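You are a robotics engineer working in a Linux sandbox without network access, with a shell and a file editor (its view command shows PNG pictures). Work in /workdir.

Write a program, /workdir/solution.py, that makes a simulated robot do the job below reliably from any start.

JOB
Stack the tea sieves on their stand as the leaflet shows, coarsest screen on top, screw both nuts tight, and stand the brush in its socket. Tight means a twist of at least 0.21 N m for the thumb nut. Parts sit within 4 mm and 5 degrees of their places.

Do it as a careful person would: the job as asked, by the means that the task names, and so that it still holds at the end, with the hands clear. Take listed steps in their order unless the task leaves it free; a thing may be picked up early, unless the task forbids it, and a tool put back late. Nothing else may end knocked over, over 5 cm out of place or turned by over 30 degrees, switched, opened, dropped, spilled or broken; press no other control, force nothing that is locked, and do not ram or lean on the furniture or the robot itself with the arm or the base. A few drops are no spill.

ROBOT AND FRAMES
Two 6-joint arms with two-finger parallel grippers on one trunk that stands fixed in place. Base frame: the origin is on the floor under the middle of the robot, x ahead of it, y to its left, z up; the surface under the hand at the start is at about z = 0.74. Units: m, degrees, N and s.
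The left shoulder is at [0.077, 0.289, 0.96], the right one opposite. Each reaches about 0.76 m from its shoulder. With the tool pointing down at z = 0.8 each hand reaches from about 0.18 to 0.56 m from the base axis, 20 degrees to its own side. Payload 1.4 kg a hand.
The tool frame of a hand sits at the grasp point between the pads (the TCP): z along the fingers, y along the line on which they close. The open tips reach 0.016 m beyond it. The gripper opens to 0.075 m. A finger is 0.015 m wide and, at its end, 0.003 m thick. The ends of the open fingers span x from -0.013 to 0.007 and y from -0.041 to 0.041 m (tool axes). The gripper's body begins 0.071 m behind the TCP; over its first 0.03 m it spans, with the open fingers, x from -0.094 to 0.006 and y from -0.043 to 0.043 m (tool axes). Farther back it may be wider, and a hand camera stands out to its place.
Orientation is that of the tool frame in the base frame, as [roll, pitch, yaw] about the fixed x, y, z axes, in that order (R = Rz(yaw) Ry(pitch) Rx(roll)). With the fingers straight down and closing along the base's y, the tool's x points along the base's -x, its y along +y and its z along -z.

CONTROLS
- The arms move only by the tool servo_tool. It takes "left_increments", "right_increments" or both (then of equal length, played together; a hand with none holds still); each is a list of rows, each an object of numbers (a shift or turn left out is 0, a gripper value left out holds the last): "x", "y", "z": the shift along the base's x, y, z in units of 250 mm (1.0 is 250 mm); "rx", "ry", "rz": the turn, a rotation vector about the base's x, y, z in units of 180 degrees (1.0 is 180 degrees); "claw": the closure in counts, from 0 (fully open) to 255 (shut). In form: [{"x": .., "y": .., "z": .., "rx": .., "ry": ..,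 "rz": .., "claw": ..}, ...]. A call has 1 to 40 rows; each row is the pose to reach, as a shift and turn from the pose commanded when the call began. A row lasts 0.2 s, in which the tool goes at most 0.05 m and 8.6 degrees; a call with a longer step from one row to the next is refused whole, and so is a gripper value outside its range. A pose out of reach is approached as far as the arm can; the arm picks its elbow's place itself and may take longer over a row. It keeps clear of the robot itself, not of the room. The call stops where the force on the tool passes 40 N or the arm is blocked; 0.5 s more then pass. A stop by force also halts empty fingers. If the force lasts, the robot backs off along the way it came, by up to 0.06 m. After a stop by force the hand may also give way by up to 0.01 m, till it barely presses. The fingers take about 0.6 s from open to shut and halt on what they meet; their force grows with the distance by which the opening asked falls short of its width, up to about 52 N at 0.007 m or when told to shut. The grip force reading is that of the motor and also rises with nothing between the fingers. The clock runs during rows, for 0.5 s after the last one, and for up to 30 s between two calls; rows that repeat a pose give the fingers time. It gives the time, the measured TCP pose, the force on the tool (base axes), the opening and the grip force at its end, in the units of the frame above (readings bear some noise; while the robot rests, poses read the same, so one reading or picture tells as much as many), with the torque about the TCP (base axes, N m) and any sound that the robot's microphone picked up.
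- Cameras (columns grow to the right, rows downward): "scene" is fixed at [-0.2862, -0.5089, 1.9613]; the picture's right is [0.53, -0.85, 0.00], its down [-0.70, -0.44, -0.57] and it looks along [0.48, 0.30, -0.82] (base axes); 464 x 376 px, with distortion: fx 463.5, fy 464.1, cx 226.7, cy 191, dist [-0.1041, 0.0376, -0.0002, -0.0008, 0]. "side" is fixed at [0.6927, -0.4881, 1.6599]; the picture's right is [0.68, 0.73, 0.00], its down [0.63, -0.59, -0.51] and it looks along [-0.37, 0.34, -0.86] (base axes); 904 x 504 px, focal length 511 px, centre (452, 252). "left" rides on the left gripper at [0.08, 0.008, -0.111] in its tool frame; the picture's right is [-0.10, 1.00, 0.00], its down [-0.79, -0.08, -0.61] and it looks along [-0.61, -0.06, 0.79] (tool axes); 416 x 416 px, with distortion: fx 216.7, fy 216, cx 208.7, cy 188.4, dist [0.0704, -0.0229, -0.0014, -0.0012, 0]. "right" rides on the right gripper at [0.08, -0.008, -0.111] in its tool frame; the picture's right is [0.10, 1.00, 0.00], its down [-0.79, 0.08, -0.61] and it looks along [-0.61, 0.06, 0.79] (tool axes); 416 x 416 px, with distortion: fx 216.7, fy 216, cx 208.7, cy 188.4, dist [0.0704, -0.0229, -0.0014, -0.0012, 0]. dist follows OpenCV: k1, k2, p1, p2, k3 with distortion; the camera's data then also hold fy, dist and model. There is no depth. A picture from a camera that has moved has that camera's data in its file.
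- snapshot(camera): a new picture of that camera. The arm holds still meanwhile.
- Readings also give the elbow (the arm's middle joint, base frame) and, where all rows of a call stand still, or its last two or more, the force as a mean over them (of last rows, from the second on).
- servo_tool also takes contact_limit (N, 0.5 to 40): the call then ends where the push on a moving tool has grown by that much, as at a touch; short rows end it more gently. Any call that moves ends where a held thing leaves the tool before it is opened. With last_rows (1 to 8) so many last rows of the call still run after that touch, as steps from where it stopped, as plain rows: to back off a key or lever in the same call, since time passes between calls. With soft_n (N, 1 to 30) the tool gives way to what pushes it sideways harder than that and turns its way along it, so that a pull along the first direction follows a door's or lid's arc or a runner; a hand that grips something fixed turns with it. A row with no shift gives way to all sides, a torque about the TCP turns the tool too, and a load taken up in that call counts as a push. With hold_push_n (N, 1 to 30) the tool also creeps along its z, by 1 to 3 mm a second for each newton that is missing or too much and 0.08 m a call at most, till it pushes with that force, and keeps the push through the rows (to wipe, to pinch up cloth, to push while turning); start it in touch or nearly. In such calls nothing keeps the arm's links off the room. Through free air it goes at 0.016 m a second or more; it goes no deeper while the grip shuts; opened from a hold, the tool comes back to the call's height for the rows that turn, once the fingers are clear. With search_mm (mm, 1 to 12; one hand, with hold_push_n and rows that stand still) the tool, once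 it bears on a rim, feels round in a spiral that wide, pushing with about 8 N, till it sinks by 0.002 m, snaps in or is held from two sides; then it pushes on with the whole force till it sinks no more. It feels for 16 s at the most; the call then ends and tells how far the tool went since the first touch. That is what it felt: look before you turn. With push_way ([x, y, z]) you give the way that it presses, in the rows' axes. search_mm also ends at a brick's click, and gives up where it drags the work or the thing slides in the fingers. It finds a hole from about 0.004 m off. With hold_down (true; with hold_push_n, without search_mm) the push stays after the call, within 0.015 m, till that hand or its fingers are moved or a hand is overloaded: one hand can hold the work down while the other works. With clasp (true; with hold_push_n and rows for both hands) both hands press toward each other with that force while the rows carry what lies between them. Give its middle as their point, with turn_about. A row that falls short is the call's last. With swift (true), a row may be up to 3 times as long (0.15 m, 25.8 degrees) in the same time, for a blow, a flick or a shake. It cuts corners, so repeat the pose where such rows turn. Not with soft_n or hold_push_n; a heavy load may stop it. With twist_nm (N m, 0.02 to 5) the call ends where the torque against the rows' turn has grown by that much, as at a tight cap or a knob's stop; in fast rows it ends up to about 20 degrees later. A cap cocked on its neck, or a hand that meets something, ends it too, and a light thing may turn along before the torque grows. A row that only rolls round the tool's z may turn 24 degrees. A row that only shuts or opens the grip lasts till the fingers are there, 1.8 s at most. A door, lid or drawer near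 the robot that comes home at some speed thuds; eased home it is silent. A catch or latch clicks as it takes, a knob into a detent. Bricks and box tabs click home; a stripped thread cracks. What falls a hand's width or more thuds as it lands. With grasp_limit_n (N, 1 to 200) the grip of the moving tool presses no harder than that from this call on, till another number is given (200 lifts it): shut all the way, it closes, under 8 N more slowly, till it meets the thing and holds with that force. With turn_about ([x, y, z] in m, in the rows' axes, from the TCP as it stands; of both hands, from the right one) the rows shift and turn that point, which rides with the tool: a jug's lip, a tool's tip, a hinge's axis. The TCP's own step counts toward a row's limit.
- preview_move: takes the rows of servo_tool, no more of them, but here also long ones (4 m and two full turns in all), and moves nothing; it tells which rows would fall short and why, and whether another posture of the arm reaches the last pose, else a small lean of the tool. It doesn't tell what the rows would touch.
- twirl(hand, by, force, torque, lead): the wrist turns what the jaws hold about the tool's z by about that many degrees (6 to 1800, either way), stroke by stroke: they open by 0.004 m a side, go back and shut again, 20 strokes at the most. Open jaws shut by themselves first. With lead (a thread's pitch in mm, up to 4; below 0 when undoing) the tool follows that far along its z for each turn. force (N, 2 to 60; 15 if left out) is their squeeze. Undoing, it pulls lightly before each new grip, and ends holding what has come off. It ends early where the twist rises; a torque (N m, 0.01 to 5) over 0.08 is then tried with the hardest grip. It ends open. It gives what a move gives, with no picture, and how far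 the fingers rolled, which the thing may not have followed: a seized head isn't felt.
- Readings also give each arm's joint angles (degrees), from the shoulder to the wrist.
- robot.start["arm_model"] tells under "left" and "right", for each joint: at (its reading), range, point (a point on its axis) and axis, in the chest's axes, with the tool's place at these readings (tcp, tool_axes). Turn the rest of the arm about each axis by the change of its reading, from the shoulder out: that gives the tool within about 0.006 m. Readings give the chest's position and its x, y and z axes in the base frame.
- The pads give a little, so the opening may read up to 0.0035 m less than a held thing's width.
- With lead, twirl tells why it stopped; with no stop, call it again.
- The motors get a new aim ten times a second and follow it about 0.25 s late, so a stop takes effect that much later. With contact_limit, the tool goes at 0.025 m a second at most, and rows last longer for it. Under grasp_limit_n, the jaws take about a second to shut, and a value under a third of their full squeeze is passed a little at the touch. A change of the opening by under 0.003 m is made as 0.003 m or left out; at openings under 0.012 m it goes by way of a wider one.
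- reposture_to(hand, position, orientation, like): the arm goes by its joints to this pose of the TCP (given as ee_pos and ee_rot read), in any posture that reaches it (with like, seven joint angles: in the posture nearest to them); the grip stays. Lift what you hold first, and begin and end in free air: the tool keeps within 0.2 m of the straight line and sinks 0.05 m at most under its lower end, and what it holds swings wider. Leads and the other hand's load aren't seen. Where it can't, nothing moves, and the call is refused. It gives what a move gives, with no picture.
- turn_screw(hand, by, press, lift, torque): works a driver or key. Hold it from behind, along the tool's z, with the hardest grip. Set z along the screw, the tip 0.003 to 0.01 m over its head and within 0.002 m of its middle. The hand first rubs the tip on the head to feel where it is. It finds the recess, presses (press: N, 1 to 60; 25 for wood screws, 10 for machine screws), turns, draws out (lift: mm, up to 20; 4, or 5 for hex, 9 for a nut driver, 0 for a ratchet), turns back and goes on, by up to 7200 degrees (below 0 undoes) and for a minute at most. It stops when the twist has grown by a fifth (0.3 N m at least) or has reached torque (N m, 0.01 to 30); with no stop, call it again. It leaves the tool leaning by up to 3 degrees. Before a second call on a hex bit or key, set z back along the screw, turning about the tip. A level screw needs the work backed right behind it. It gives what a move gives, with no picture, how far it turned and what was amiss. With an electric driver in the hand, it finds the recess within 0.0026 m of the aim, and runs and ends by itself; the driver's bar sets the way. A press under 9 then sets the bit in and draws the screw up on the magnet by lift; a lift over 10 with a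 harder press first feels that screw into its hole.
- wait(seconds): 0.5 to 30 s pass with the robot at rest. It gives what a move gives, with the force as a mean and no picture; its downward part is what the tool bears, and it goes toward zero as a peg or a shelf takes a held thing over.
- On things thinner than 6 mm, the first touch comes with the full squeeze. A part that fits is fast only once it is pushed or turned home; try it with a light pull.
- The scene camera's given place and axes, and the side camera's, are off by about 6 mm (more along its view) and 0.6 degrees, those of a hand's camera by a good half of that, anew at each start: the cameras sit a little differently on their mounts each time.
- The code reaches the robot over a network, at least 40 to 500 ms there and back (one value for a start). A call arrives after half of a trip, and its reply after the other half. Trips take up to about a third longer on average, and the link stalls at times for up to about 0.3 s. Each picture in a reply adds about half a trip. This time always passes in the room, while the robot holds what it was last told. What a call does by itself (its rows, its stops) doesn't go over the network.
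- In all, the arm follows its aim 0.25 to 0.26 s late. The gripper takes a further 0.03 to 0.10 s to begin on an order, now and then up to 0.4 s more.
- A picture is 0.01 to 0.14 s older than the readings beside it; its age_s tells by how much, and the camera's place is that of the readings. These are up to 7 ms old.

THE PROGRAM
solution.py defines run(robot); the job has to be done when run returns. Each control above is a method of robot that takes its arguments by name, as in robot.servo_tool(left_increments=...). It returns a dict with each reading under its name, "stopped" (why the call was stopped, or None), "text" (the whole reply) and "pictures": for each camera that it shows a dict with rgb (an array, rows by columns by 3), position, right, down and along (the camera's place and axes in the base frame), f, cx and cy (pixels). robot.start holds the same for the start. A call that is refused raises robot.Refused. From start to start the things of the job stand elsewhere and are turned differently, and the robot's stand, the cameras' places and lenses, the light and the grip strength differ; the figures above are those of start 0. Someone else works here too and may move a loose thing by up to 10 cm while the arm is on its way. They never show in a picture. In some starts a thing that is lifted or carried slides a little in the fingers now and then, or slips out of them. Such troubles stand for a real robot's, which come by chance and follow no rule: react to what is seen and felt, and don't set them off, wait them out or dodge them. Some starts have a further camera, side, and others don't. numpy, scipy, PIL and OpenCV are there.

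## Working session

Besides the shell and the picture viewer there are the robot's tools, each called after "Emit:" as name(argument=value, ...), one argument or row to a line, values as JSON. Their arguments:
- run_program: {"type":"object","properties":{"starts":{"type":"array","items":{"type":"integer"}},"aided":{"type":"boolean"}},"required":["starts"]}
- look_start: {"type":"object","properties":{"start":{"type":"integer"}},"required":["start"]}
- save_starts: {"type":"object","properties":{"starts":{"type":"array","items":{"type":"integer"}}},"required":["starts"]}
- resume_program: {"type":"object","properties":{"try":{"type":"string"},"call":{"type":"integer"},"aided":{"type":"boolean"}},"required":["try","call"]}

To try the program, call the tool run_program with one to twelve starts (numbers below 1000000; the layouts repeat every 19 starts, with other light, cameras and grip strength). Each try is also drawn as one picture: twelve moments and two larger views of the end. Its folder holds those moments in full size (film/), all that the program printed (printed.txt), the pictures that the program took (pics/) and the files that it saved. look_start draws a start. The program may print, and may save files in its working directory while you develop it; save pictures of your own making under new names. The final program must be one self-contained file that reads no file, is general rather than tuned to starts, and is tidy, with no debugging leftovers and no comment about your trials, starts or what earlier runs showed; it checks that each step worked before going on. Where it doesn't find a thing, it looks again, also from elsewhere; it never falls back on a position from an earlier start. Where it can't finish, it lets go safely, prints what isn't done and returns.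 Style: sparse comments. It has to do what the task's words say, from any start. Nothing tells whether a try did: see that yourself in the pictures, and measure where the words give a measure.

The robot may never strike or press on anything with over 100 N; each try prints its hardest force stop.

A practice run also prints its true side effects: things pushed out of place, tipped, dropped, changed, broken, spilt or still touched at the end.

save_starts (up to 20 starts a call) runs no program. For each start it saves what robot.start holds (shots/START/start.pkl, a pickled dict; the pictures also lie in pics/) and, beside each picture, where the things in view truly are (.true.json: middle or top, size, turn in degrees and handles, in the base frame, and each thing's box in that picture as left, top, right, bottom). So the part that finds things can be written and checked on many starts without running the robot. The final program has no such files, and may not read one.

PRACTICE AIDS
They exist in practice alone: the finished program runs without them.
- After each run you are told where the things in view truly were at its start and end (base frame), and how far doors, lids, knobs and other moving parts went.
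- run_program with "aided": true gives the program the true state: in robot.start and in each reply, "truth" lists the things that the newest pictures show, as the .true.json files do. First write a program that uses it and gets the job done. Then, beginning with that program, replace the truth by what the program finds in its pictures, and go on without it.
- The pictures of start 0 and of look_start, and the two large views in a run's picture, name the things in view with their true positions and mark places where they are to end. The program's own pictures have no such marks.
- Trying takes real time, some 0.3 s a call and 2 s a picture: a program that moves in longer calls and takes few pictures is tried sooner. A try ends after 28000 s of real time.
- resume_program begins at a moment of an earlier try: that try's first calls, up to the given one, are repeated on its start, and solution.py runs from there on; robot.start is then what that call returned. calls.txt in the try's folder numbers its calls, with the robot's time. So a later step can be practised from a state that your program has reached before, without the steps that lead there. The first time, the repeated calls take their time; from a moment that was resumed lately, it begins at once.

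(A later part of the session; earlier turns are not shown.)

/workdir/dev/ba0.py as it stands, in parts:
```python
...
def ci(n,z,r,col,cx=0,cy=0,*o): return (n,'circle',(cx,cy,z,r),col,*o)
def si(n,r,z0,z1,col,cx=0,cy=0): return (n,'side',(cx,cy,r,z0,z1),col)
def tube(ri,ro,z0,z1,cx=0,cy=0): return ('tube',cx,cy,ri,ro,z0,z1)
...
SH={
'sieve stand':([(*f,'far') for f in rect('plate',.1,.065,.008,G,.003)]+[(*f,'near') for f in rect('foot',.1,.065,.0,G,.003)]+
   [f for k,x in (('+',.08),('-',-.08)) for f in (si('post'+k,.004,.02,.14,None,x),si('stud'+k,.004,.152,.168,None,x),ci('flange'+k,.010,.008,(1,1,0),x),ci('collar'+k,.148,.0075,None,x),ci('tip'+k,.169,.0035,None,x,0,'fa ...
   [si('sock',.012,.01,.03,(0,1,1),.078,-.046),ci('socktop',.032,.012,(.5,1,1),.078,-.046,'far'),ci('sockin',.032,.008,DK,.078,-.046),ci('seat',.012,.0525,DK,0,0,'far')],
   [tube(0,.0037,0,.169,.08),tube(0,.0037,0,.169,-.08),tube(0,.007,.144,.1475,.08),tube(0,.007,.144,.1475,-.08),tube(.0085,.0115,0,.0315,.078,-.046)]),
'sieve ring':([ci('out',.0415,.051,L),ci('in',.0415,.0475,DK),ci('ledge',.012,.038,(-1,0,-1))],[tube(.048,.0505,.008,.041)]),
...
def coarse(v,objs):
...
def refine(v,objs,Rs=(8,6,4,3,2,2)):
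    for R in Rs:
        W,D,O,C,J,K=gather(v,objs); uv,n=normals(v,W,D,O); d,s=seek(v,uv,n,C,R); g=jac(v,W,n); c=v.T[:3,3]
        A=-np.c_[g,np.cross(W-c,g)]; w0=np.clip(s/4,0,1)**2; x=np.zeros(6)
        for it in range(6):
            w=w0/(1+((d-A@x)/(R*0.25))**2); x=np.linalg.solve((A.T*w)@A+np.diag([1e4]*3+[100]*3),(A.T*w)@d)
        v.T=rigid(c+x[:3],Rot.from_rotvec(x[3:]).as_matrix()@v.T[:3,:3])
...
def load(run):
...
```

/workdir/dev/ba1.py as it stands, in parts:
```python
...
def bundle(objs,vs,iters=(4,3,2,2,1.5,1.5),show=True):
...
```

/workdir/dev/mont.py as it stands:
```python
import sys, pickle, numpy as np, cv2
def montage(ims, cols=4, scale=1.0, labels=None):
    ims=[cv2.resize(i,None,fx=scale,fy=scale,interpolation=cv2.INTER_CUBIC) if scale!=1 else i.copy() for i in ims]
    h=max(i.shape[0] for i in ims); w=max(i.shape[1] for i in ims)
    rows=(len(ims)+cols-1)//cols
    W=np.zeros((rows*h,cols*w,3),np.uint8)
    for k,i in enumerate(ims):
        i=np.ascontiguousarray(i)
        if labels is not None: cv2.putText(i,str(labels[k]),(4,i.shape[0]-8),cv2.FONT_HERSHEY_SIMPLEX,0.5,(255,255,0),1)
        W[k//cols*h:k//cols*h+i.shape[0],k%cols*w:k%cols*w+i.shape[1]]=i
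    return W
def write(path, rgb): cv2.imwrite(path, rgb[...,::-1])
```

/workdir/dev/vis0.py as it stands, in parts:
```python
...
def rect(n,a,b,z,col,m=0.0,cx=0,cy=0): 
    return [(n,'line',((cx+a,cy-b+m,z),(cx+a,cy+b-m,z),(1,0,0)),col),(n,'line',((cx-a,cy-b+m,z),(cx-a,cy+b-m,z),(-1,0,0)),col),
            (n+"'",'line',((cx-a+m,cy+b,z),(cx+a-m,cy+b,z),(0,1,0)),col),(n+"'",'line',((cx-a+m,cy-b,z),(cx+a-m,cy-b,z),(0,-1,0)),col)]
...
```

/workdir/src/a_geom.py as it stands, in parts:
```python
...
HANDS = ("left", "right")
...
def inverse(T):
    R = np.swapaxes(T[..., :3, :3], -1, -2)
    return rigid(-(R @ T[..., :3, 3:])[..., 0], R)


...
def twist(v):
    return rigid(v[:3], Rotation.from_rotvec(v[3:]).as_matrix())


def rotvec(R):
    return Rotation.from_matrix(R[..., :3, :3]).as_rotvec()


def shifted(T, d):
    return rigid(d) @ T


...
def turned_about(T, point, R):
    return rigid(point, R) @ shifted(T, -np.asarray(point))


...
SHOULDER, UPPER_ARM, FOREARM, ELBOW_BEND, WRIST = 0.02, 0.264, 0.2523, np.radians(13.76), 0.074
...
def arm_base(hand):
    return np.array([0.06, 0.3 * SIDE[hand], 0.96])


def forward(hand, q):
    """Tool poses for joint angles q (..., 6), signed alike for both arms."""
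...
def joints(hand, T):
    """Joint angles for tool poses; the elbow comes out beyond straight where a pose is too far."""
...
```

View /workdir/tmp/a.png

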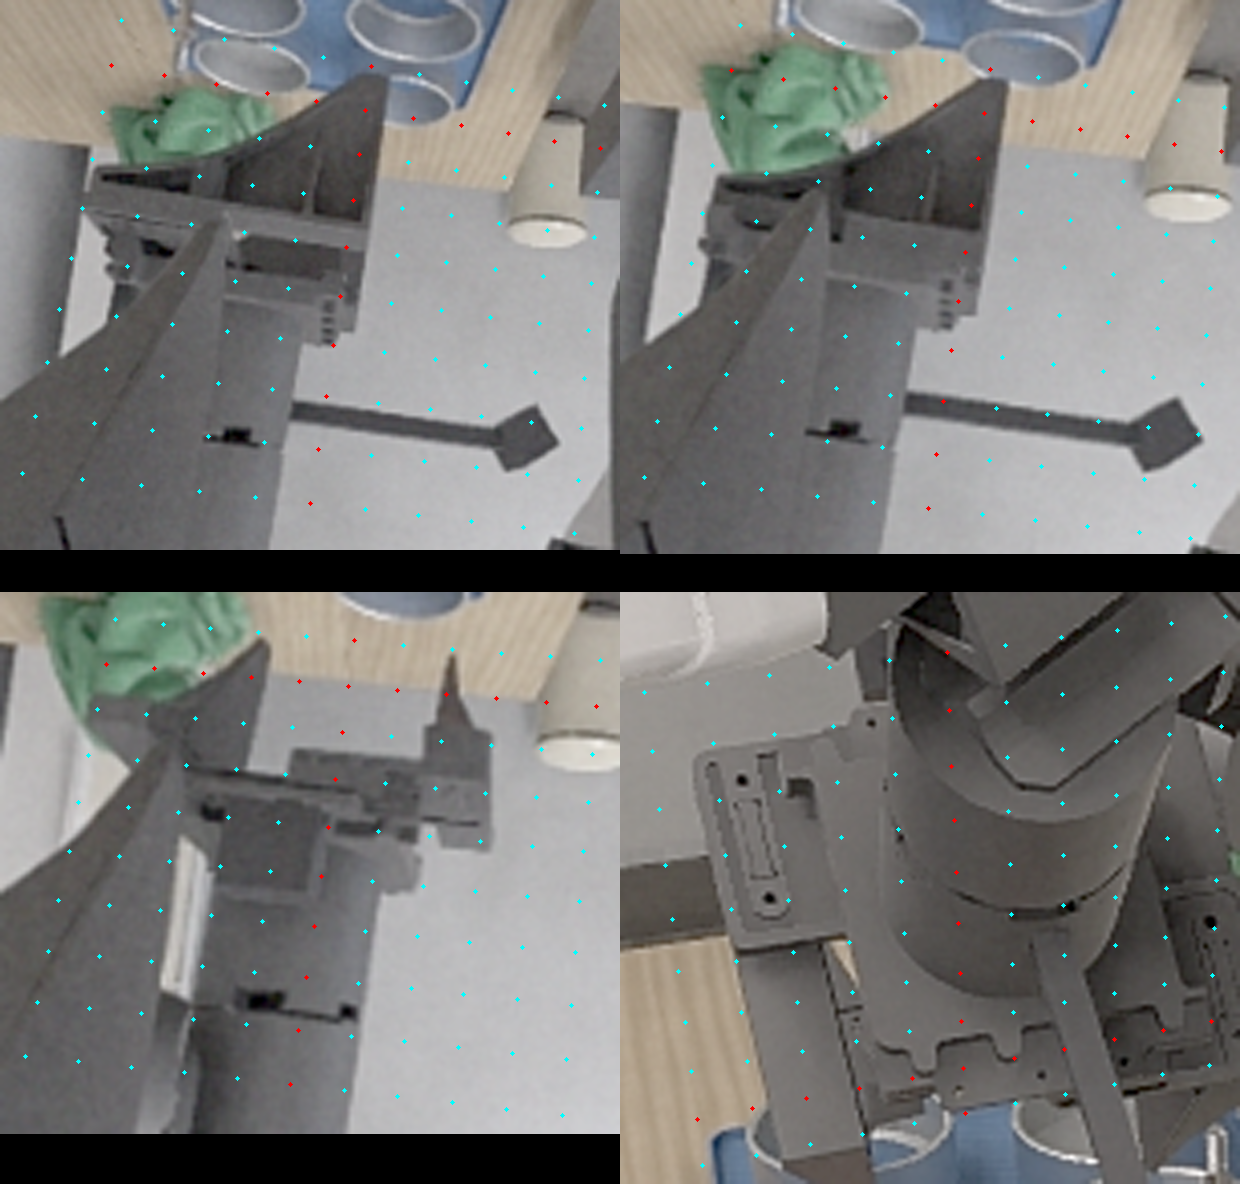

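Emit:
run_program(
  starts=[0,2,3,5,8,9,16,17],
  aided=true,
)

```text
start 0: the program ran to its end; ended at 25 s after 21 calls; force stops 0; side effects: none; picture: runs/004_start0/film.png
truly, at the start (base frame, m): sieve stand middle [0.464, 0.011, 0.825], turned -92.0 degrees; catch pan middle [0.451, 0.341, 0.759], turned 90.0 degrees; sieve ring middle [0.319, 0.341, 0.765], turned 90.0 degrees; fine screen middle [0.33, -0.378, 0.756], turned 89.0 degrees; sieve ring middle [0.319, 0.209, 0.765], turned 90.0 degrees; medium screen middle [0.458, -0.255, 0.756], turned 109.0 degrees; sieve ring middle [0.451, 0.209, 0.765], turned 90.0 degrees; coarse screen middle [0.333, -0.252, 0.756], turned 129.0 degrees; sieve lid middle [0.454, -0.38, 0.761], turned 89.0 degrees; clamp bar middle [0.304, -0.043, 0.761], turned -92.0 degrees; screen brush middle [0.245, -0.126, 0.794], turned 88.0 degrees; thumb nut middle [0.252, 0.034, 0.752], turned 88.0 degrees; thumb nut middle [0.25, -0.036, 0.752], turned 88.0 degrees; clamp tray middle [0.279, -0.042, 0.752], turned -92.0 degrees; ring tray middle [0.385, 0.275, 0.746], turned -90.0 degrees; screen tray middle [0.394, -0.317, 0.746], turned -91.0 degrees
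truly, at the end (base frame, m): sieve stand middle [0.464, 0.011, 0.825], turned -92.0 degrees; catch pan middle [0.451, 0.341, 0.759], turned 90.0 degrees; sieve ring middle [0.319, 0.341, 0.765], turned 90.0 degrees; fine screen middle [0.33, -0.378, 0.756], turned 89.0 degrees; sieve ring middle [0.319, 0.209, 0.765], turned 90.0 degrees; medium screen middle [0.458, -0.255, 0.756], turned 109.0 degrees; sieve ring middle [0.451, 0.209, 0.765], turned 90.0 degrees; coarse screen middle [0.333, -0.252, 0.756], turned 129.0 degrees; sieve lid middle [0.454, -0.38, 0.761], turned 89.0 degrees; clamp bar middle [0.304, -0.043, 0.761], turned -92.0 degrees; screen brush middle [0.245, -0.126, 0.794], turned 88.0 degrees; thumb nut middle [0.252, 0.034, 0.752], turned 88.0 degrees; thumb nut middle [0.25, -0.036, 0.752], turned 88.0 degrees; clamp tray middle [0.279, -0.042, 0.752], turned -92.0 degrees; ring tray middle [0.385, 0.275, 0.746], turned -90.0 degrees; screen tray middle [0.394, -0.317, 0.746], turned -91.0 degrees

start 2: the program ran to its end; ended at 30 s after 21 calls; force stops 0; side effects: none; picture: runs/004_start2/film.png
truly, at the start (base frame, m): sieve stand middle [0.556, 0.157, 0.825], turned -83.0 degrees; catch pan middle [0.55, 0.484, 0.759], turned 90.0 degrees; sieve ring middle [0.418, 0.485, 0.765], turned 90.0 degrees; fine screen middle [0.418, -0.195, 0.756], turned 87.0 degrees; sieve ring middle [0.418, 0.353, 0.765], turned 90.0 degrees; medium screen middle [0.55, -0.077, 0.756], turned 107.0 degrees; sieve ring middle [0.55, 0.352, 0.765], turned 90.0 degrees; coarse screen middle [0.425, -0.07, 0.756], turned 127.0 degrees; sieve lid middle [0.542, -0.201, 0.761], turned 87.0 degrees; clamp bar middle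 [0.41, 0.14, 0.761], turned -90.0 degrees; screen brush middle [0.354, 0.055, 0.794], turned 90.0 degrees; thumb nut middle [0.355, 0.215, 0.752], turned 90.0 degrees; thumb nut middle [0.355, 0.145, 0.752], turned 90.0 degrees; clamp tray middle [0.385, 0.14, 0.752], turned -90.0 degrees; screen tray middle [0.484, -0.136, 0.746], turned -93.0 degrees; ring tray middle [0.484, 0.419, 0.746], turned -90.0 degrees
truly, at the end (base frame, m): sieve stand middle [0.556, 0.157, 0.825], turned -83.0 degrees; catch pan middle [0.55, 0.484, 0.759], turned 90.0 degrees; sieve ring middle [0.418, 0.485, 0.765], turned 90.0 degrees; fine screen middle [0.418, -0.195, 0.756], turned 87.0 degrees; sieve ring middle [0.418, 0.353, 0.765], turned 90.0 degrees; medium screen middle [0.55, -0.077, 0.756], turned 107.0 degrees; sieve ring middle [0.55, 0.352, 0.765], turned 90.0 degrees; coarse screen middle [0.425, -0.07, 0.756], turned 127.0 degrees; sieve lid middle [0.542, -0.201, 0.761], turned 87.0 degrees; clamp bar middle [0.41, 0.14, 0.761], turned -90.0 degrees; screen brush middle [0.354, 0.055, 0.794], turned 90.0 degrees; thumb nut middle [0.355, 0.215, 0.752], turned 90.0 degrees; thumb nut middle [0.355, 0.145, 0.752], turned 90.0 degrees; clamp tray middle [0.385, 0.14, 0.752], turned -90.0 degrees; screen tray middle [0.484, -0.136, 0.746], turned -93.0 degrees; ring tray middle [0.484, 0.419, 0.746], turned -90.0 degrees

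start 3: the program ran to its end; ended at 23 s after 21 calls; force stops 0; side effects: none; picture: runs/004_start3/film.png
truly, at the start (base frame, m): sieve stand middle [0.512, 0.105, 0.825], turned 91.0 degrees; catch pan middle [0.502, 0.432, 0.759], turned 86.0 degrees; sieve ring middle [0.37, 0.441, 0.765], turned 86.0 degrees; fine screen middle [0.367, -0.278, 0.756], turned 88.0 degrees; sieve ring middle [0.362, 0.309, 0.765], turned 86.0 degrees; medium screen middle [0.496, -0.156, 0.756], turned 108.0 degrees; sieve ring middle [0.494, 0.301, 0.765], turned 86.0 degrees; coarse screen middle [0.371, -0.153, 0.756], turned 128.0 degrees; sieve lid middle [0.492, -0.281, 0.761], turned 88.0 degrees; clamp bar middle [0.354, 0.077, 0.761], turned -91.0 degrees; screen brush middle [0.296, -0.007, 0.794], turned 89.0 degrees; thumb nut middle [0.3, 0.153, 0.752], turned 89.0 degrees; thumb nut middle [0.299, 0.083, 0.752], turned 89.0 degrees; clamp tray middle [0.329, 0.078, 0.752], turned -91.0 degrees; screen tray middle [0.432, -0.217, 0.746], turned -92.0 degrees; ring tray middle [0.432, 0.371, 0.746], turned -94.0 degrees
truly, at the end (base frame, m): sieve stand middle [0.512, 0.105, 0.825], turned 91.0 degrees; catch pan middle [0.502, 0.432, 0.759], turned 86.0 degrees; sieve ring middle [0.37, 0.441, 0.765], turned 86.0 degrees; fine screen middle [0.367, -0.278, 0.756], turned 88.0 degrees; sieve ring middle [0.362, 0.309, 0.765], turned 86.0 degrees; medium screen middle [0.496, -0.156, 0.756], turned 108.0 degrees; sieve ring middle [0.494, 0.301, 0.765], turned 86.0 degrees; coarse screen middle [0.371, -0.153, 0.756], turned 128.0 degrees; sieve lid middle [0.492, -0.281, 0.761], turned 88.0 degrees; clamp bar middle [0.354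, 0.077, 0.761], turned -91.0 degrees; screen brush middle [0.296, -0.007, 0.794], turned 89.0 degrees; thumb nut middle [0.3, 0.153, 0.752], turned 89.0 degrees; thumb nut middle [0.299, 0.083, 0.752], turned 89.0 degrees; clamp tray middle [0.329, 0.078, 0.752], turned -91.0 degrees; screen tray middle [0.432, -0.217, 0.746], turned -92.0 degrees; ring tray middle [0.432, 0.371, 0.746], turned -94.0 degrees

start 5: the program ran to its end; ended at 26 s after 21 calls; force stops 0; side effects: none; picture: runs/004_start5/film.png
truly, at the start (base frame, m): sieve stand middle [0.593, 0.024, 0.825], turned -82.0 degrees; catch pan middle [0.601, 0.391, 0.759], turned 90.0 degrees; sieve ring middle [0.469, 0.391, 0.765], turned 90.0 degrees; fine screen middle [0.467, -0.319, 0.756], turned -91.0 degrees; sieve ring middle [0.469, 0.259, 0.765], turned 90.0 degrees; medium screen middle [0.598, -0.178, 0.756], turned 108.0 degrees; sieve ring middle [0.601, 0.259, 0.765], turned 90.0 degrees; coarse screen middle [0.472, -0.174, 0.756], turned 128.0 degrees; sieve lid middle [0.593, -0.302, 0.761], turned 88.0 degrees; clamp bar middle [0.46, 0.054, 0.761], turned -89.0 degrees; screen brush middle [0.405, -0.032, 0.794], turned 91.0 degrees; thumb nut middle [0.404, 0.128, 0.752], turned 91.0 degrees; thumb nut middle [0.405, 0.058, 0.752], turned 91.0 degrees; clamp tray middle [0.435, 0.054, 0.752], turned -89.0 degrees; screen tray middle [0.533, -0.239, 0.746], turned -92.0 degrees; ring tray middle [0.535, 0.325, 0.746], turned -90.0 degrees
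truly, at the end (base frame, m): sieve stand middle [0.593, 0.024, 0.825], turned -82.0 degrees; catch pan middle [0.601, 0.391, 0.759], turned 90.0 degrees; sieve ring middle [0.469, 0.391, 0.765], turned 90.0 degrees; fine screen middle [0.467, -0.319, 0.756], turned -91.0 degrees; sieve ring middle [0.469, 0.259, 0.765], turned 90.0 degrees; medium screen middle [0.598, -0.178, 0.756], turned 108.0 degrees; sieve ring middle [0.601, 0.259, 0.765], turned 90.0 degrees; coarse screen middle [0.472, -0.174, 0.756], turned 128.0 degrees; sieve lid middle [0.593, -0.302, 0.761], turned 88.0 degrees; clamp bar middle [0.46, 0.054, 0.761], turned -89.0 degrees; screen brush middle [0.405, -0.032, 0.794], turned 91.0 degrees; thumb nut middle [0.404, 0.128, 0.752], turned 91.0 degrees; thumb nut middle [0.405, 0.058, 0.752], turned 91.0 degrees; clamp tray middle [0.435, 0.054, 0.752], turned -89.0 degrees; screen tray middle [0.533, -0.239, 0.746], turned -92.0 degrees; ring tray middle [0.535, 0.325, 0.746], turned -90.0 degrees

start 8: the program ran to its end; ended at 18 s after 21 calls; force stops 0; side effects: none; picture: runs/004_start8/film.png
truly, at the start (base frame, m): sieve stand middle [0.562, 0.155, 0.825], turned -92.0 degrees; catch pan middle [0.551, 0.491, 0.759], turned 90.0 degrees; sieve ring middle [0.419, 0.491, 0.765], turned 90.0 degrees; fine screen middle [0.429, -0.215, 0.756], turned 91.0 degrees; sieve ring middle [0.419, 0.359, 0.765], turned 90.0 degrees; medium screen middle [0.551, -0.087, 0.756], turned 111.0 degrees; sieve ring middle [0.551, 0.359, 0.765], turned 90.0 degrees; coarse screen middle [0.426, -0.09, 0.756], turned 131.0 degrees; sieve lid middle [0.554, -0.211, 0.761], turned 91.0 degrees; clamp bar middle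 [0.403, 0.155, 0.761], turned -86.0 degrees; screen brush middle [0.354, 0.066, 0.794], turned 94.0 degrees; thumb nut middle [0.343, 0.225, 0.752], turned 94.0 degrees; thumb nut middle [0.348, 0.156, 0.752], turned 94.0 degrees; clamp tray middle [0.378, 0.153, 0.752], turned -86.0 degrees; screen tray middle [0.49, -0.151, 0.746], turned -89.0 degrees; ring tray middle [0.485, 0.425, 0.746], turned -90.0 degrees
truly, at the end (base frame, m): sieve stand middle [0.562, 0.155, 0.825], turned -92.0 degrees; catch pan middle [0.551, 0.491, 0.759], turned 90.0 degrees; sieve ring middle [0.419, 0.491, 0.765], turned 90.0 degrees; fine screen middle [0.429, -0.215, 0.756], turned 91.0 degrees; sieve ring middle [0.419, 0.359, 0.765], turned 90.0 degrees; medium screen middle [0.551, -0.087, 0.756], turned 111.0 degrees; sieve ring middle [0.551, 0.359, 0.765], turned 90.0 degrees; coarse screen middle [0.426, -0.09, 0.756], turned 131.0 degrees; sieve lid middle [0.554, -0.211, 0.761], turned 91.0 degrees; clamp bar middle [0.403, 0.155, 0.761], turned -86.0 degrees; screen brush middle [0.354, 0.066, 0.794], turned 94.0 degrees; thumb nut middle [0.343, 0.225, 0.752], turned 94.0 degrees; thumb nut middle [0.348, 0.156, 0.752], turned 94.0 degrees; clamp tray middle [0.378, 0.153, 0.752], turned -86.0 degrees; screen tray middle [0.49, -0.151, 0.746], turned -89.0 degrees; ring tray middle [0.485, 0.425, 0.746], turned -90.0 degrees

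start 9: the program ran to its end; ended at 22 s after 21 calls; force stops 0; side effects: none; picture: runs/004_start9/film.png
truly, at the start (base frame, m): sieve stand middle [0.527, -0.062, 0.825], turned -91.0 degrees; catch pan middle [0.551, 0.291, 0.759], turned 90.0 degrees; sieve ring middle [0.419, 0.291, 0.765], turned 90.0 degrees; fine screen middle [0.421, -0.398, 0.756], turned 90.0 degrees; sieve ring middle [0.419, 0.159, 0.765], turned 90.0 degrees; medium screen middle [0.546, -0.271, 0.756], turned 110.0 degrees; sieve ring middle [0.551, 0.159, 0.765], turned 90.0 degrees; coarse screen middle [0.42, -0.272, 0.756], turned 130.0 degrees; sieve lid middle [0.546, -0.396, 0.761], turned 90.0 degrees; clamp bar middle [0.403, -0.063, 0.761], turned -85.0 degrees; screen brush middle [0.354, -0.152, 0.794], turned 95.0 degrees; thumb nut middle [0.342, 0.008, 0.752], turned 95.0 degrees; thumb nut middle [0.348, -0.062, 0.752], turned 95.0 degrees; ring tray middle [0.485, 0.225, 0.746], turned -90.0 degrees; screen tray middle [0.483, -0.335, 0.746], turned -90.0 degrees; green t-shirt middle [0.667, 0.502, 0.777], its own corners (two of the hem, then the upper outer ends) [[0.657, 0.419, 0.742], [0.639, 0.509, 0.742], [0.768, 0.519, 0.741], [0.592, 0.445, 0.741]], the middle of its top edge [0.736, 0.59, 0.747], 17% lying open
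truly, at the end (base frame, m): sieve stand middle [0.527, -0.062, 0.825], turned -91.0 degrees; catch pan middle [0.551, 0.291, 0.759], turned 90.0 degrees; sieve ring middle [0.419, 0.291, 0.765], turned 90.0 degrees; fine screen middle [0.421, -0.398, 0.756], turned 90.0 degrees; sieve ring middle [0.419, 0.159, 0.765], turned 90.0 degrees; medium screen middle [0.546, -0.271, 0.756], turned 110.0 degrees; sieve ring middle [0.551, 0.159, 0.765], turned 90.0 degrees; coarse screen middle [0.42, -0.272, 0.756], turned 130.0 degrees; sieve lid middle [0.546, -0.396, 0.761], turned 90.0 degrees; clamp bar middle [0.403, -0.063, 0.761], turned -85.0 degrees; screen brush middle [0.354, -0.152, 0.794], turned 95.0 degrees; thumb nut middle [0.342, 0.008, 0.752], turned 95.0 degrees; thumb nut middle [0.348, -0.062, 0.752], turned 95.0 degrees; clamp tray middle [0.378, -0.065, 0.752], turned -85.0 degrees; ring tray middle [0.485, 0.225, 0.746], turned -90.0 degrees; screen tray middle [0.483, -0.335, 0.746], turned -90.0 degrees

start 16: the program ran to its end; ended at 26 s after 21 calls; force stops 0; side effects: none; picture: runs/004_start16/film.png
truly, at the start (base frame, m): sieve stand middle [0.453, 0.101, 0.825], turned 3.0 degrees; catch pan middle [0.407, 0.395, 0.759], turned 88.0 degrees; sieve ring middle [0.275, 0.4, 0.765], turned 88.0 degrees; fine screen middle [0.282, -0.304, 0.756], turned 92.0 degrees; sieve ring middle [0.27, 0.269, 0.765], turned 88.0 degrees; medium screen middle [0.403, -0.174, 0.756], turned 112.0 degrees; sieve ring middle [0.402, 0.263, 0.765], turned 88.0 degrees; coarse screen middle [0.277, -0.179, 0.756], turned 132.0 degrees; sieve lid middle [0.407, -0.298, 0.761], turned 92.0 degrees; clamp bar middle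 [0.252, 0.033, 0.761], turned -88.0 degrees; screen brush middle [0.198, -0.053, 0.794], turned 92.0 degrees; thumb nut middle [0.195, 0.107, 0.752], turned 92.0 degrees; thumb nut middle [0.197, 0.037, 0.752], turned 92.0 degrees; clamp tray middle [0.227, 0.033, 0.752], turned -88.0 degrees; screen tray middle [0.342, -0.239, 0.746], turned -88.0 degrees; ring tray middle [0.339, 0.332, 0.746], turned -92.0 degrees
truly, at the end (base frame, m): sieve stand middle [0.453, 0.101, 0.825], turned 3.0 degrees; catch pan middle [0.407, 0.395, 0.759], turned 88.0 degrees; sieve ring middle [0.275, 0.4, 0.765], turned 88.0 degrees; fine screen middle [0.282, -0.304, 0.756], turned 92.0 degrees; sieve ring middle [0.27, 0.269, 0.765], turned 88.0 degrees; medium screen middle [0.403, -0.174, 0.756], turned 112.0 degrees; sieve ring middle [0.402, 0.263, 0.765], turned 88.0 degrees; coarse screen middle [0.277, -0.179, 0.756], turned 132.0 degrees; sieve lid middle [0.407, -0.298, 0.761], turned 92.0 degrees; clamp bar middle [0.252, 0.033, 0.761], turned -88.0 degrees; screen brush middle [0.198, -0.053, 0.794], turned 92.0 degrees; thumb nut middle [0.195, 0.107, 0.752], turned 92.0 degrees; thumb nut middle [0.197, 0.037, 0.752], turned 92.0 degrees; clamp tray middle [0.227, 0.033, 0.752], turned -88.0 degrees; screen tray middle [0.342, -0.239, 0.746], turned -88.0 degrees; ring tray middle [0.339, 0.332, 0.746], turned -92.0 degrees

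start 17: the program ran to its end; ended at 18 s after 21 calls; force stops 0; side effects: none; picture: runs/004_start17/film.png
truly, at the start (base frame, m): sieve stand middle [0.503, -0.043, 0.825], turned -89.0 degrees; catch pan middle [0.516, 0.292, 0.759], turned 86.0 degrees; sieve ring middle [0.384, 0.3, 0.765], turned 86.0 degrees; fine screen middle [0.376, -0.415, 0.756], turned 87.0 degrees; sieve ring middle [0.376, 0.168, 0.765], turned 86.0 degrees; medium screen middle [0.507, -0.296, 0.756], turned 107.0 degrees; sieve ring middle [0.508, 0.16, 0.765], turned 86.0 degrees; coarse screen middle [0.382, -0.29, 0.756], turned 127.0 degrees; sieve lid middle [0.501, -0.42, 0.761], turned 87.0 degrees; clamp bar middle [0.36, -0.06, 0.761], turned -90.0 degrees; screen brush middle [0.304, -0.145, 0.794], turned 90.0 degrees; thumb nut middle [0.305, 0.015, 0.752], turned 90.0 degrees; thumb nut middle [0.305, -0.055, 0.752], turned 90.0 degrees; screen tray middle [0.441, -0.356, 0.746], turned -93.0 degrees; clamp tray middle [0.335, -0.06, 0.752], turned -90.0 degrees; ring tray middle [0.446, 0.23, 0.746], turned -94.0 degrees
truly, at the end (base frame, m): sieve stand middle [0.503, -0.043, 0.825], turned -89.0 degrees; catch pan middle [0.516, 0.292, 0.759], turned 86.0 degrees; sieve ring middle [0.384, 0.3, 0.765], turned 86.0 degrees; fine screen middle [0.376, -0.415, 0.756], turned 87.0 degrees; sieve ring middle [0.376, 0.168, 0.765], turned 86.0 degrees; medium screen middle [0.507, -0.296, 0.756], turned 107.0 degrees; sieve ring middle [0.508, 0.16, 0.765], turned 86.0 degrees; coarse screen middle [0.382, -0.29, 0.756], turned 127.0 degrees; sieve lid middle [0.501, -0.42, 0.761], turned 87.0 degrees; clamp bar middle [0.36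, -0.06, 0.761], turned -90.0 degrees; screen brush middle [0.304, -0.145, 0.794], turned 90.0 degrees; thumb nut middle [0.305, 0.015, 0.752], turned 90.0 degrees; thumb nut middle [0.305, -0.055, 0.752], turned 90.0 degrees; clamp tray middle [0.335, -0.06, 0.752], turned -90.0 degrees; ring tray middle [0.446, 0.23, 0.746], turned -94.0 degrees; screen tray middle [0.441, -0.356, 0.746], turned -93.0 degrees
```

```bash
cd /workdir
python3 -c "
import pickle,sys
sys.path.insert(0,'dev')
from mont import *
ims=[];lab=[]
for s in (0,2,3,5,8,9,16,17):
    L=pickle.load(open(f'runs/004_start{s}/log.pkl','rb'))
    P=[(i,e[2]['pictures'][e[1]['camera']]) for i,e in enumerate(L) if e[0]=='snapshot']
    for k in (0,1,4,5): ims.append(P[k][1]['rgb'][:270]); lab.append((s,k))
write('tmp/a.png',montage(ims,4,0.85,lab))
"
```

```text
(no output)
```

View /workdir/tmp/a.png

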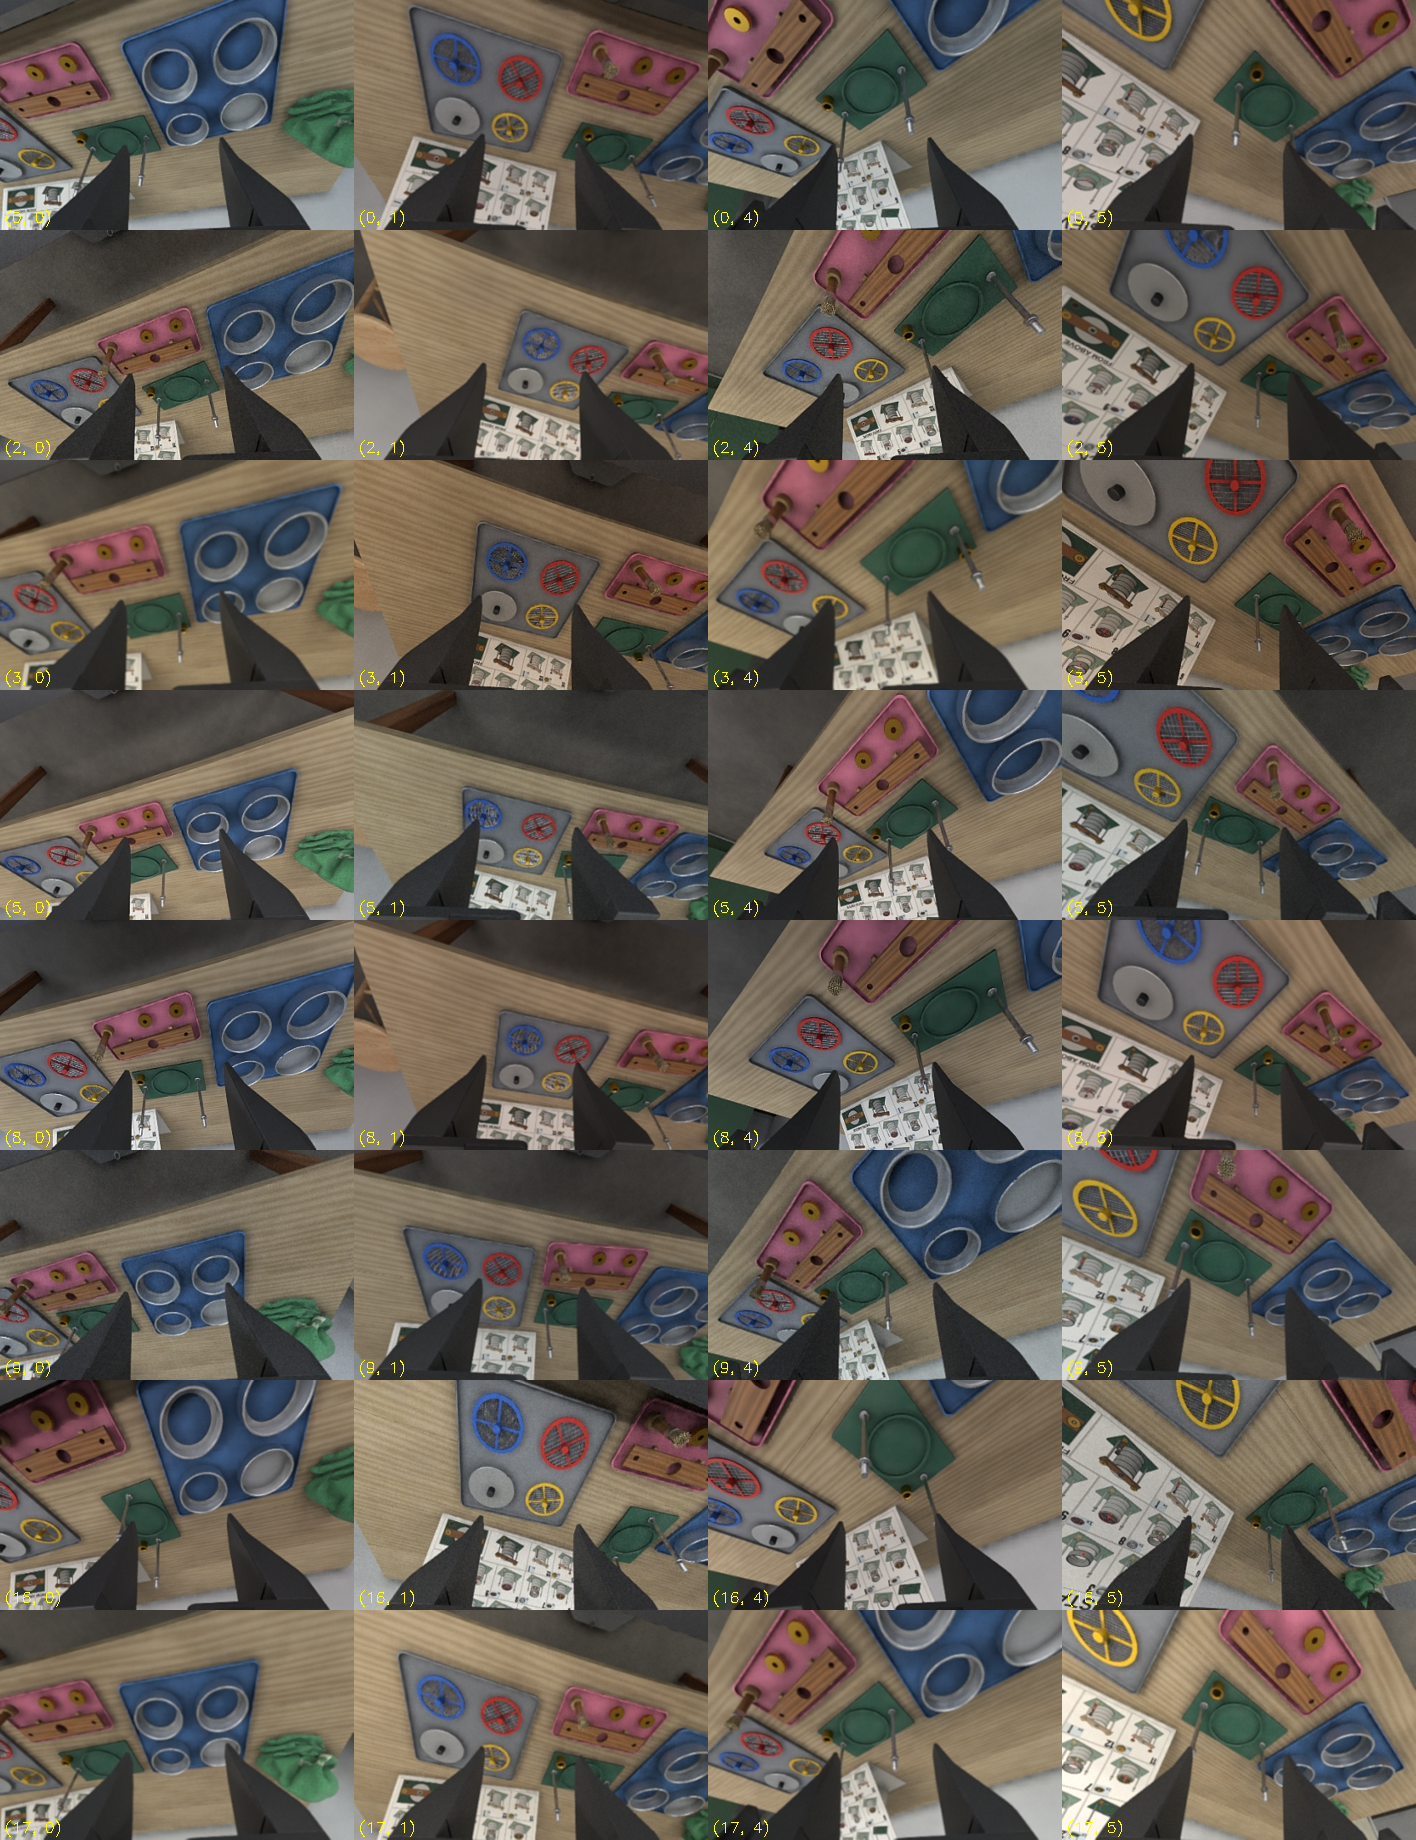

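```bash
cd /workdir; cat > dev/ba2.py <<'EOF'
import sys; sys.path.insert(0,'dev')
import ba0, ba1, pickle, io, contextlib
from ba0 import SH, ci, si, tube, rect, L, DK, G, load, coarse, refine
exec(open('src/a_geom.py').read())
from scipy.optimize import least_squares
def screen(col):
    return ([ci('out',.005,.0455,col,0,0,'far'),ci('outlow',.003,.0455,col,0,0,'near'),ci('in',.005,.0387,tuple(-np.array(col)),0,0,'near'),si('knob',.0064,.007,.023,col),ci('ktop',.024,.0064,col,0,0,'far')],[tube(0,.006,0,.0235)])
SH['sieve stand']=([(*f,'far') for f in rect('plate',.1,.065,.0093,G,.003)]+[(*f,'near') for f in rect('foot',.0995,.0645,.004,G,.003)]+
   [f for k,x in (('+',.08),('-',-.08)) for f in (si('post'+k,.0039,.02,.14,None,x),si('stud'+k,.0038,.152,.168,None,x),ci('flange'+k,.015,.0074,(1,1,0),x),ci('collar'+k,.147,.007,None,x,0,'far'),ci('tip'+k,.17,.003,None,x,0,'far'))]+
   [si('sock',.012,.012,.032,(0,1,1),.078,-.047),ci('socktop',.034,.012,(.5,1,1),.078,-.047,'far'),ci('sockin',.033,.0075,DK,.078,-.047),ci('seat',.0143,.0525,DK,0,0,'far')],SH['sieve stand'][1])
SH['sieve ring']=([ci('out',.0412,.051,L),ci('in',.041,.047,DK),ci('ledge',.0113,.0378,(-1,0,-1))],SH['sieve ring'][1])
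SH['catch pan']=([ci('out',.0292,.051,L),ci('in',.029,.047,DK)],SH['catch pan'][1])
SH['fine screen']=screen((0,.4,-1)); SH['medium screen']=screen((.3,0,1)); SH['coarse screen']=screen((0,1,.6))
SH['sieve lid']=([ci('out',.011,.051,None),si('knob',.0078,.014,.032,DK),ci('ktop',.033,.0076,DK,0,0,'far'),ci('kfoot',.012,.0078,DK,0,0,'near')],SH['sieve lid'][1])
def fit_arm(V,h,full=False):
    M=inverse(V[0].tool)@V[0].T0; Q=[joints(h,v.T0@inverse(M)) for v in V]
    sig=np.r_[[3]*6,[12]*3,[3]*3,[.4]*3,[.5]*3 if full else [1e-3]*3,[.5]*3 if full else [1e-3]*3]
    def cam(q,x):
        a2,a3,a4=q[1],q[1]+q[2]-ELBOW_BEND,q[1:4].sum(); g=np.array([0,np.sin(a2)+.7*np.sin(a3),np.sin(a3),np.sin(a4),0,0])*np.r_[0,x[18:21],0,0]
        T=forward(h,q+np.radians(x[:6]+g)); T=turned_about(T,arm_base(h),Rotation.from_rotvec(x[15:18],degrees=True).as_matrix())
        return shifted(T,x[6:9]/1e3)@M@twist(np.r_[x[9:12]/1e3,np.radians(x[12:15])])
    def err(x): return np.array([np.r_[e[:3,3]*1e3,np.degrees(rotvec(e))] for e in [inverse(cam(q,x))@v.T for q,v in zip(Q,V)]])
    o=least_squares(lambda x:np.r_[(err(x)/[1,1,1,.2,.2,.2]).ravel(),x/sig],np.zeros(21),loss='cauchy' if not full else 'linear',f_scale=3)
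    return o.x,err(o.x),[cam(q,o.x) for q in Q]
if __name__=='__main__':
  for s in sys.argv[1:]:
    Lg,objs,vs=load(f'004_start{s}')
    for v in vs: coarse(v,objs); refine(v,objs,(12,10,8,6,4,3,2))
    for rep in range(2):
      for h in HANDS:
        V=[v for v in vs if v.h==h]; x,e,Ts=fit_arm(V,h)
        for v,T in zip(V,Ts): v.T=T; refine(v,objs,(5,4,3,2))
    f=io.StringIO()
    with contextlib.redirect_stdout(f): ba1.bundle(objs,vs,(3,2,2,1.5))
    open(f'tmp/shape{s}.txt','w').write(f.getvalue())
    for v in vs: v.lab=None
    pickle.dump((objs,vs),open(f'tmp/bb{s}.pkl','wb'))
    for h in HANDS:
        V=[v for v in vs if v.h==h]; x,e,_=fit_arm(V,h); x2,e2,_=fit_arm(V,h,True)
        print(s,h[0],' '.join(f'{a:.1f}' for a in x[:6]),'|',' '.join(f'{a:.0f}' for a in x[6:9]),'|',' '.join(f'{a:.1f}' for a in x[9:12]),'| rms',np.round(e.std(0),2),'full',np.round(x2[15:],1),np.round(e2[:,:3].std(),2),np.round(e2[:,3:].std(),2))
EOF
export OMP_NUM_THREADS=1; (python3 dev/ba2.py 0 2 3 5 > tmp/o1 2>&1 & python3 dev/ba2.py 8 9 16 17 > tmp/o2 2>&1; wait); cat tmp/o1 tmp/o2
python3 - <<'EOF'
import re,glob,collections,numpy as np
D=collections.defaultdict(list)
for f in glob.glob('/workdir/tmp/shape*.txt'):
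    for l in open(f):
        if ' : ' in l:
            n,r=l.split(' : ')
            for p in r.split('; '):
                w=p.split()
                for a in w[1:]:
                    m=re.fullmatch(r'([rzxy])([+-][\d.]+)',a)
                    if m: D[(n,w[0],m[1])].append(float(m[2]))
last=None
for k,v in D.items():
    if k[0]!=last: print('\n'+k[0],end=': '); last=k[0]
    print(f'{k[1]}.{k[2]}{np.median(v):+.1f}~{np.std(v):.1f}',end=' ')
EOF
```

```text
0 l -0.1 -0.5 0.1 -4.2 -0.2 1.1 | -17 -0 -0 | 3.5 -0.9 -4.7 | rms [0.42 0.33 0.49 0.09 0.18 0.04] full [ 0.1 -0.3 -0.   0.2  0.   0.1] 0.4 0.09
0 r 0.2 -0.3 0.4 -1.4 1.2 1.9 | -5 -1 1 | 1.0 -0.2 -2.4 | rms [0.36 0.29 0.66 0.15 0.32 0.18] full [-0.1 -1.   0.   0.2  0.   0.2] 0.34 0.11
2 l -0.3 -0.4 -0.0 -1.1 -1.4 5.4 | -6 -5 -1 | 0.3 0.8 -4.6 | rms [0.28 0.36 0.56 0.13 0.22 0.06] full [-0.  -0.4 -0.   0.2  0.   0.3] 0.42 0.11
2 r 1.3 -0.4 -0.1 -1.4 3.4 0.2 | -4 3 -3 | -1.7 0.7 0.7 | rms [0.54 0.71 0.56 0.19 0.15 0.08] full [ 0.  -0.4  0.   0.3  0.   0.3] 0.54 0.11
3 l 0.1 -0.1 0.1 1.3 0.3 -0.1 | 5 1 -2 | 3.8 2.3 0.3 | rms [0.31 0.13 0.57 0.09 0.23 0.09] full [-0.  -0.5  0.   0.2  0.   0.2] 0.37 0.11
3 r -0.1 -0.4 0.6 3.0 0.5 0.5 | 14 3 -1 | 4.6 -0.8 -2.8 | rms [0.43 0.31 0.54 0.15 0.14 0.08] full [-0.2 -0.1 -0.   0.3  0.   0.4] 0.38 0.1
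5 l 0.0 -0.2 -0.6 -0.5 -0.2 2.0 | -5 -2 -3 | 2.1 -2.1 -4.6 | rms [0.41 0.5  0.69 0.16 0.23 0.13] full [ 0.1 -0.8  0.   0.3  0.   0.2] 0.43 0.09
5 r 0.4 -0.2 0.4 -0.2 1.5 2.9 | 0 1 2 | 2.6 2.8 0.1 | rms [0.25 0.41 0.76 0.18 0.21 0.14] full [-0.  -0.8  0.   0.3  0.   0.4] 0.37 0.09
8 l -0.4 -0.1 -0.2 -1.4 -1.7 -1.9 | -7 -0 -3 | 0.6 -3.4 -1.4 | rms [0.23 0.37 0.55 0.13 0.24 0.12] full [ 0.1 -0.7 -0.   0.3  0.   0.2] 0.32 0.1
8 r -0.2 -0.2 -0.3 -0.6 0.0 0.9 | -3 1 -0 | 0.4 0.0 -10.6 | rms [0.32 0.32 0.8  0.19 0.27 0.16] full [-0.  -1.  -0.   0.2  0.   0.4] 0.5 0.09
9 l 0.0 -0.3 0.1 1.0 -0.4 -1.0 | 4 -1 -4 | 0.2 1.9 1.9 | rms [0.33 0.46 0.68 0.17 0.22 0.09] full [ 0.1 -0.6  0.   0.3  0.   0.3] 0.42 0.11
9 r -0.2 -0.1 0.5 1.1 -1.2 4.9 | 6 -5 -0 | 0.2 3.0 2.8 | rms [0.31 0.27 0.53 0.11 0.14 0.07] full [-0.1 -0.4 -0.   0.2  0.   0.2] 0.3 0.06
16 l -0.6 -0.6 0.4 -1.4 -1.7 1.4 | -6 -2 0 | -2.4 0.3 -3.8 | rms [0.37 0.22 0.7  0.16 0.26 0.21] full [-0.1 -1.  -0.   0.2  0.   0.3] 0.37 0.09
16 r 0.3 -0.6 0.5 -0.3 1.3 -0.7 | 1 3 -2 | 0.7 0.1 -3.3 | rms [0.39 1.88 1.35 0.26 0.2  0.17] full [-0.  -0.7  0.   0.1  0.   0.9] 1.23 0.14
17 l -0.1 -0.3 -0.4 -2.6 0.4 -2.3 | -12 4 -1 | -0.8 1.2 -0.4 | rms [0.59 0.55 0.47 0.14 0.23 0.1 ] full [ 0.1 -0.6 -0.   0.3  0.   0.1] 0.42 0.11
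17 r 0.4 -0.2 0.5 1.7 1.2 0.6 | 10 -1 -1 | 1.1 -2.4 -2.7 | rms [0.32 0.42 0.72 0.16 0.24 0.14] full [-0.1 -0.7  0.   0.3  0.   0.3] 0.42 0.1

sieve stand: plate.r-0.2~0.5 plate.z-0.2~0.3 plate'.r+0.2~0.5 plate'.z-0.3~0.5 foot.r+0.0~0.3 foot.z+1.4~0.2 foot'.r-0.7~0.4 foot'.z+1.1~0.5 post+.r-0.3~0.1 stud+.r-0.9~0.7 flange+.r+0.1~0.1 flange+.z-0.1~0.1 collar+.r-0.5~0.1 collar+.z-0.3~0.2 tip+.r-0.2~0.5 tip+.z-1.0~1.3 post-.r-0.2~0.1 stud-.r-0.3~0.8 flange-.r+0.1~0.2 flange-.z-0.1~0.2 collar-.r-0.2~0.1 collar-.z-0.6~0.2 tip-.r-0.2~0.4 tip-.z-0.4~1.0 sock.r-0.8~0.1 sock.x+0.2~0.2 sock.y+0.6~0.4 socktop.r-0.2~0.2 socktop.z+0.9~0.4 sockin.r-1.1~0.2 sockin.z+0.1~0.1 seat.r+1.0~0.4 seat.z-0.3~0.4 +.x+0.2~0.3 +.y+0.8~0.6 -.x+0.1~0.2 -.y+0.5~0.6 
sieve ring: out.r+0.1~0.1 out.z-0.1~0.2 in.r-0.2~0.1 in.z-0.3~0.1 ledge.r-0.1~0.1 ledge.z+0.1~0.1 
catch pan: out.r+0.3~0.2 out.z-0.1~0.1 in.r-0.2~0.3 in.z-0.9~0.3 
fine screen: out.r-0.3~0.1 out.z+0.9~0.3 outlow.r-0.4~0.1 outlow.z-0.6~0.3 in.r-0.3~0.1 in.z+1.4~0.4 knob.r-0.2~0.1 ktop.r-0.1~0.5 ktop.z+0.1~1.1 
medium screen: out.r-0.3~0.1 out.z+1.2~0.2 outlow.r-0.3~0.2 outlow.z+0.1~0.2 in.r-0.2~0.1 in.z+1.4~0.6 knob.r-0.2~0.1 ktop.r-0.4~0.3 ktop.z-0.2~0.6 
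coarse screen: out.r-0.4~0.0 out.z+0.7~0.2 outlow.r-0.4~0.1 outlow.z-0.3~0.2 in.r-0.2~0.1 in.z+0.9~0.4 knob.r-0.3~0.1 ktop.r-0.2~0.1 ktop.z-0.8~0.6 
sieve lid: out.r-0.1~0.1 out.z+0.1~0.1 knob.r-0.3~0.1 ktop.r-0.2~0.3 ktop.z-0.8~0.2 kfoot.r-0.6~0.3 kfoot.z+0.9~0.4 
clamp bar: top.r+0.6~0.4 top.z-0.7~0.7 top'.r+1.6~0.6 top'.z-3.3~1.5 h+.r-0.8~0.1 h+.z+0.3~0.2 h-.r-0.8~0.2 h-.z+0.5~0.2 mid.r-0.1~0.2 mid.z+0.2~0.1 +.x+0.0~0.0 +.y+0.0~0.2 -.x+0.0~0.1 -.y-0.2~0.1 
thumb nut: out.r-0.2~0.1 out.z-0.6~0.2 hole.r-0.4~0.2 hole.z+0.6~0.2 
screen brush: handle.r+0.8~0.1 
clamp tray: rim.r+0.3~0.2 rim.z+0.0~0.4 rim'.r+0.3~0.8 rim'.z+1.1~1.7 
ring tray: rim.r+0.6~0.1 rim.z-0.7~0.3 rim'.r+0.0~0.3 rim'.z-0.1~0.3 
screen tray: rim.r+0.2~0.1 rim.z-1.1~0.3 rim'.r+0.4~0.4 rim'.z-1.1~0.3 
```

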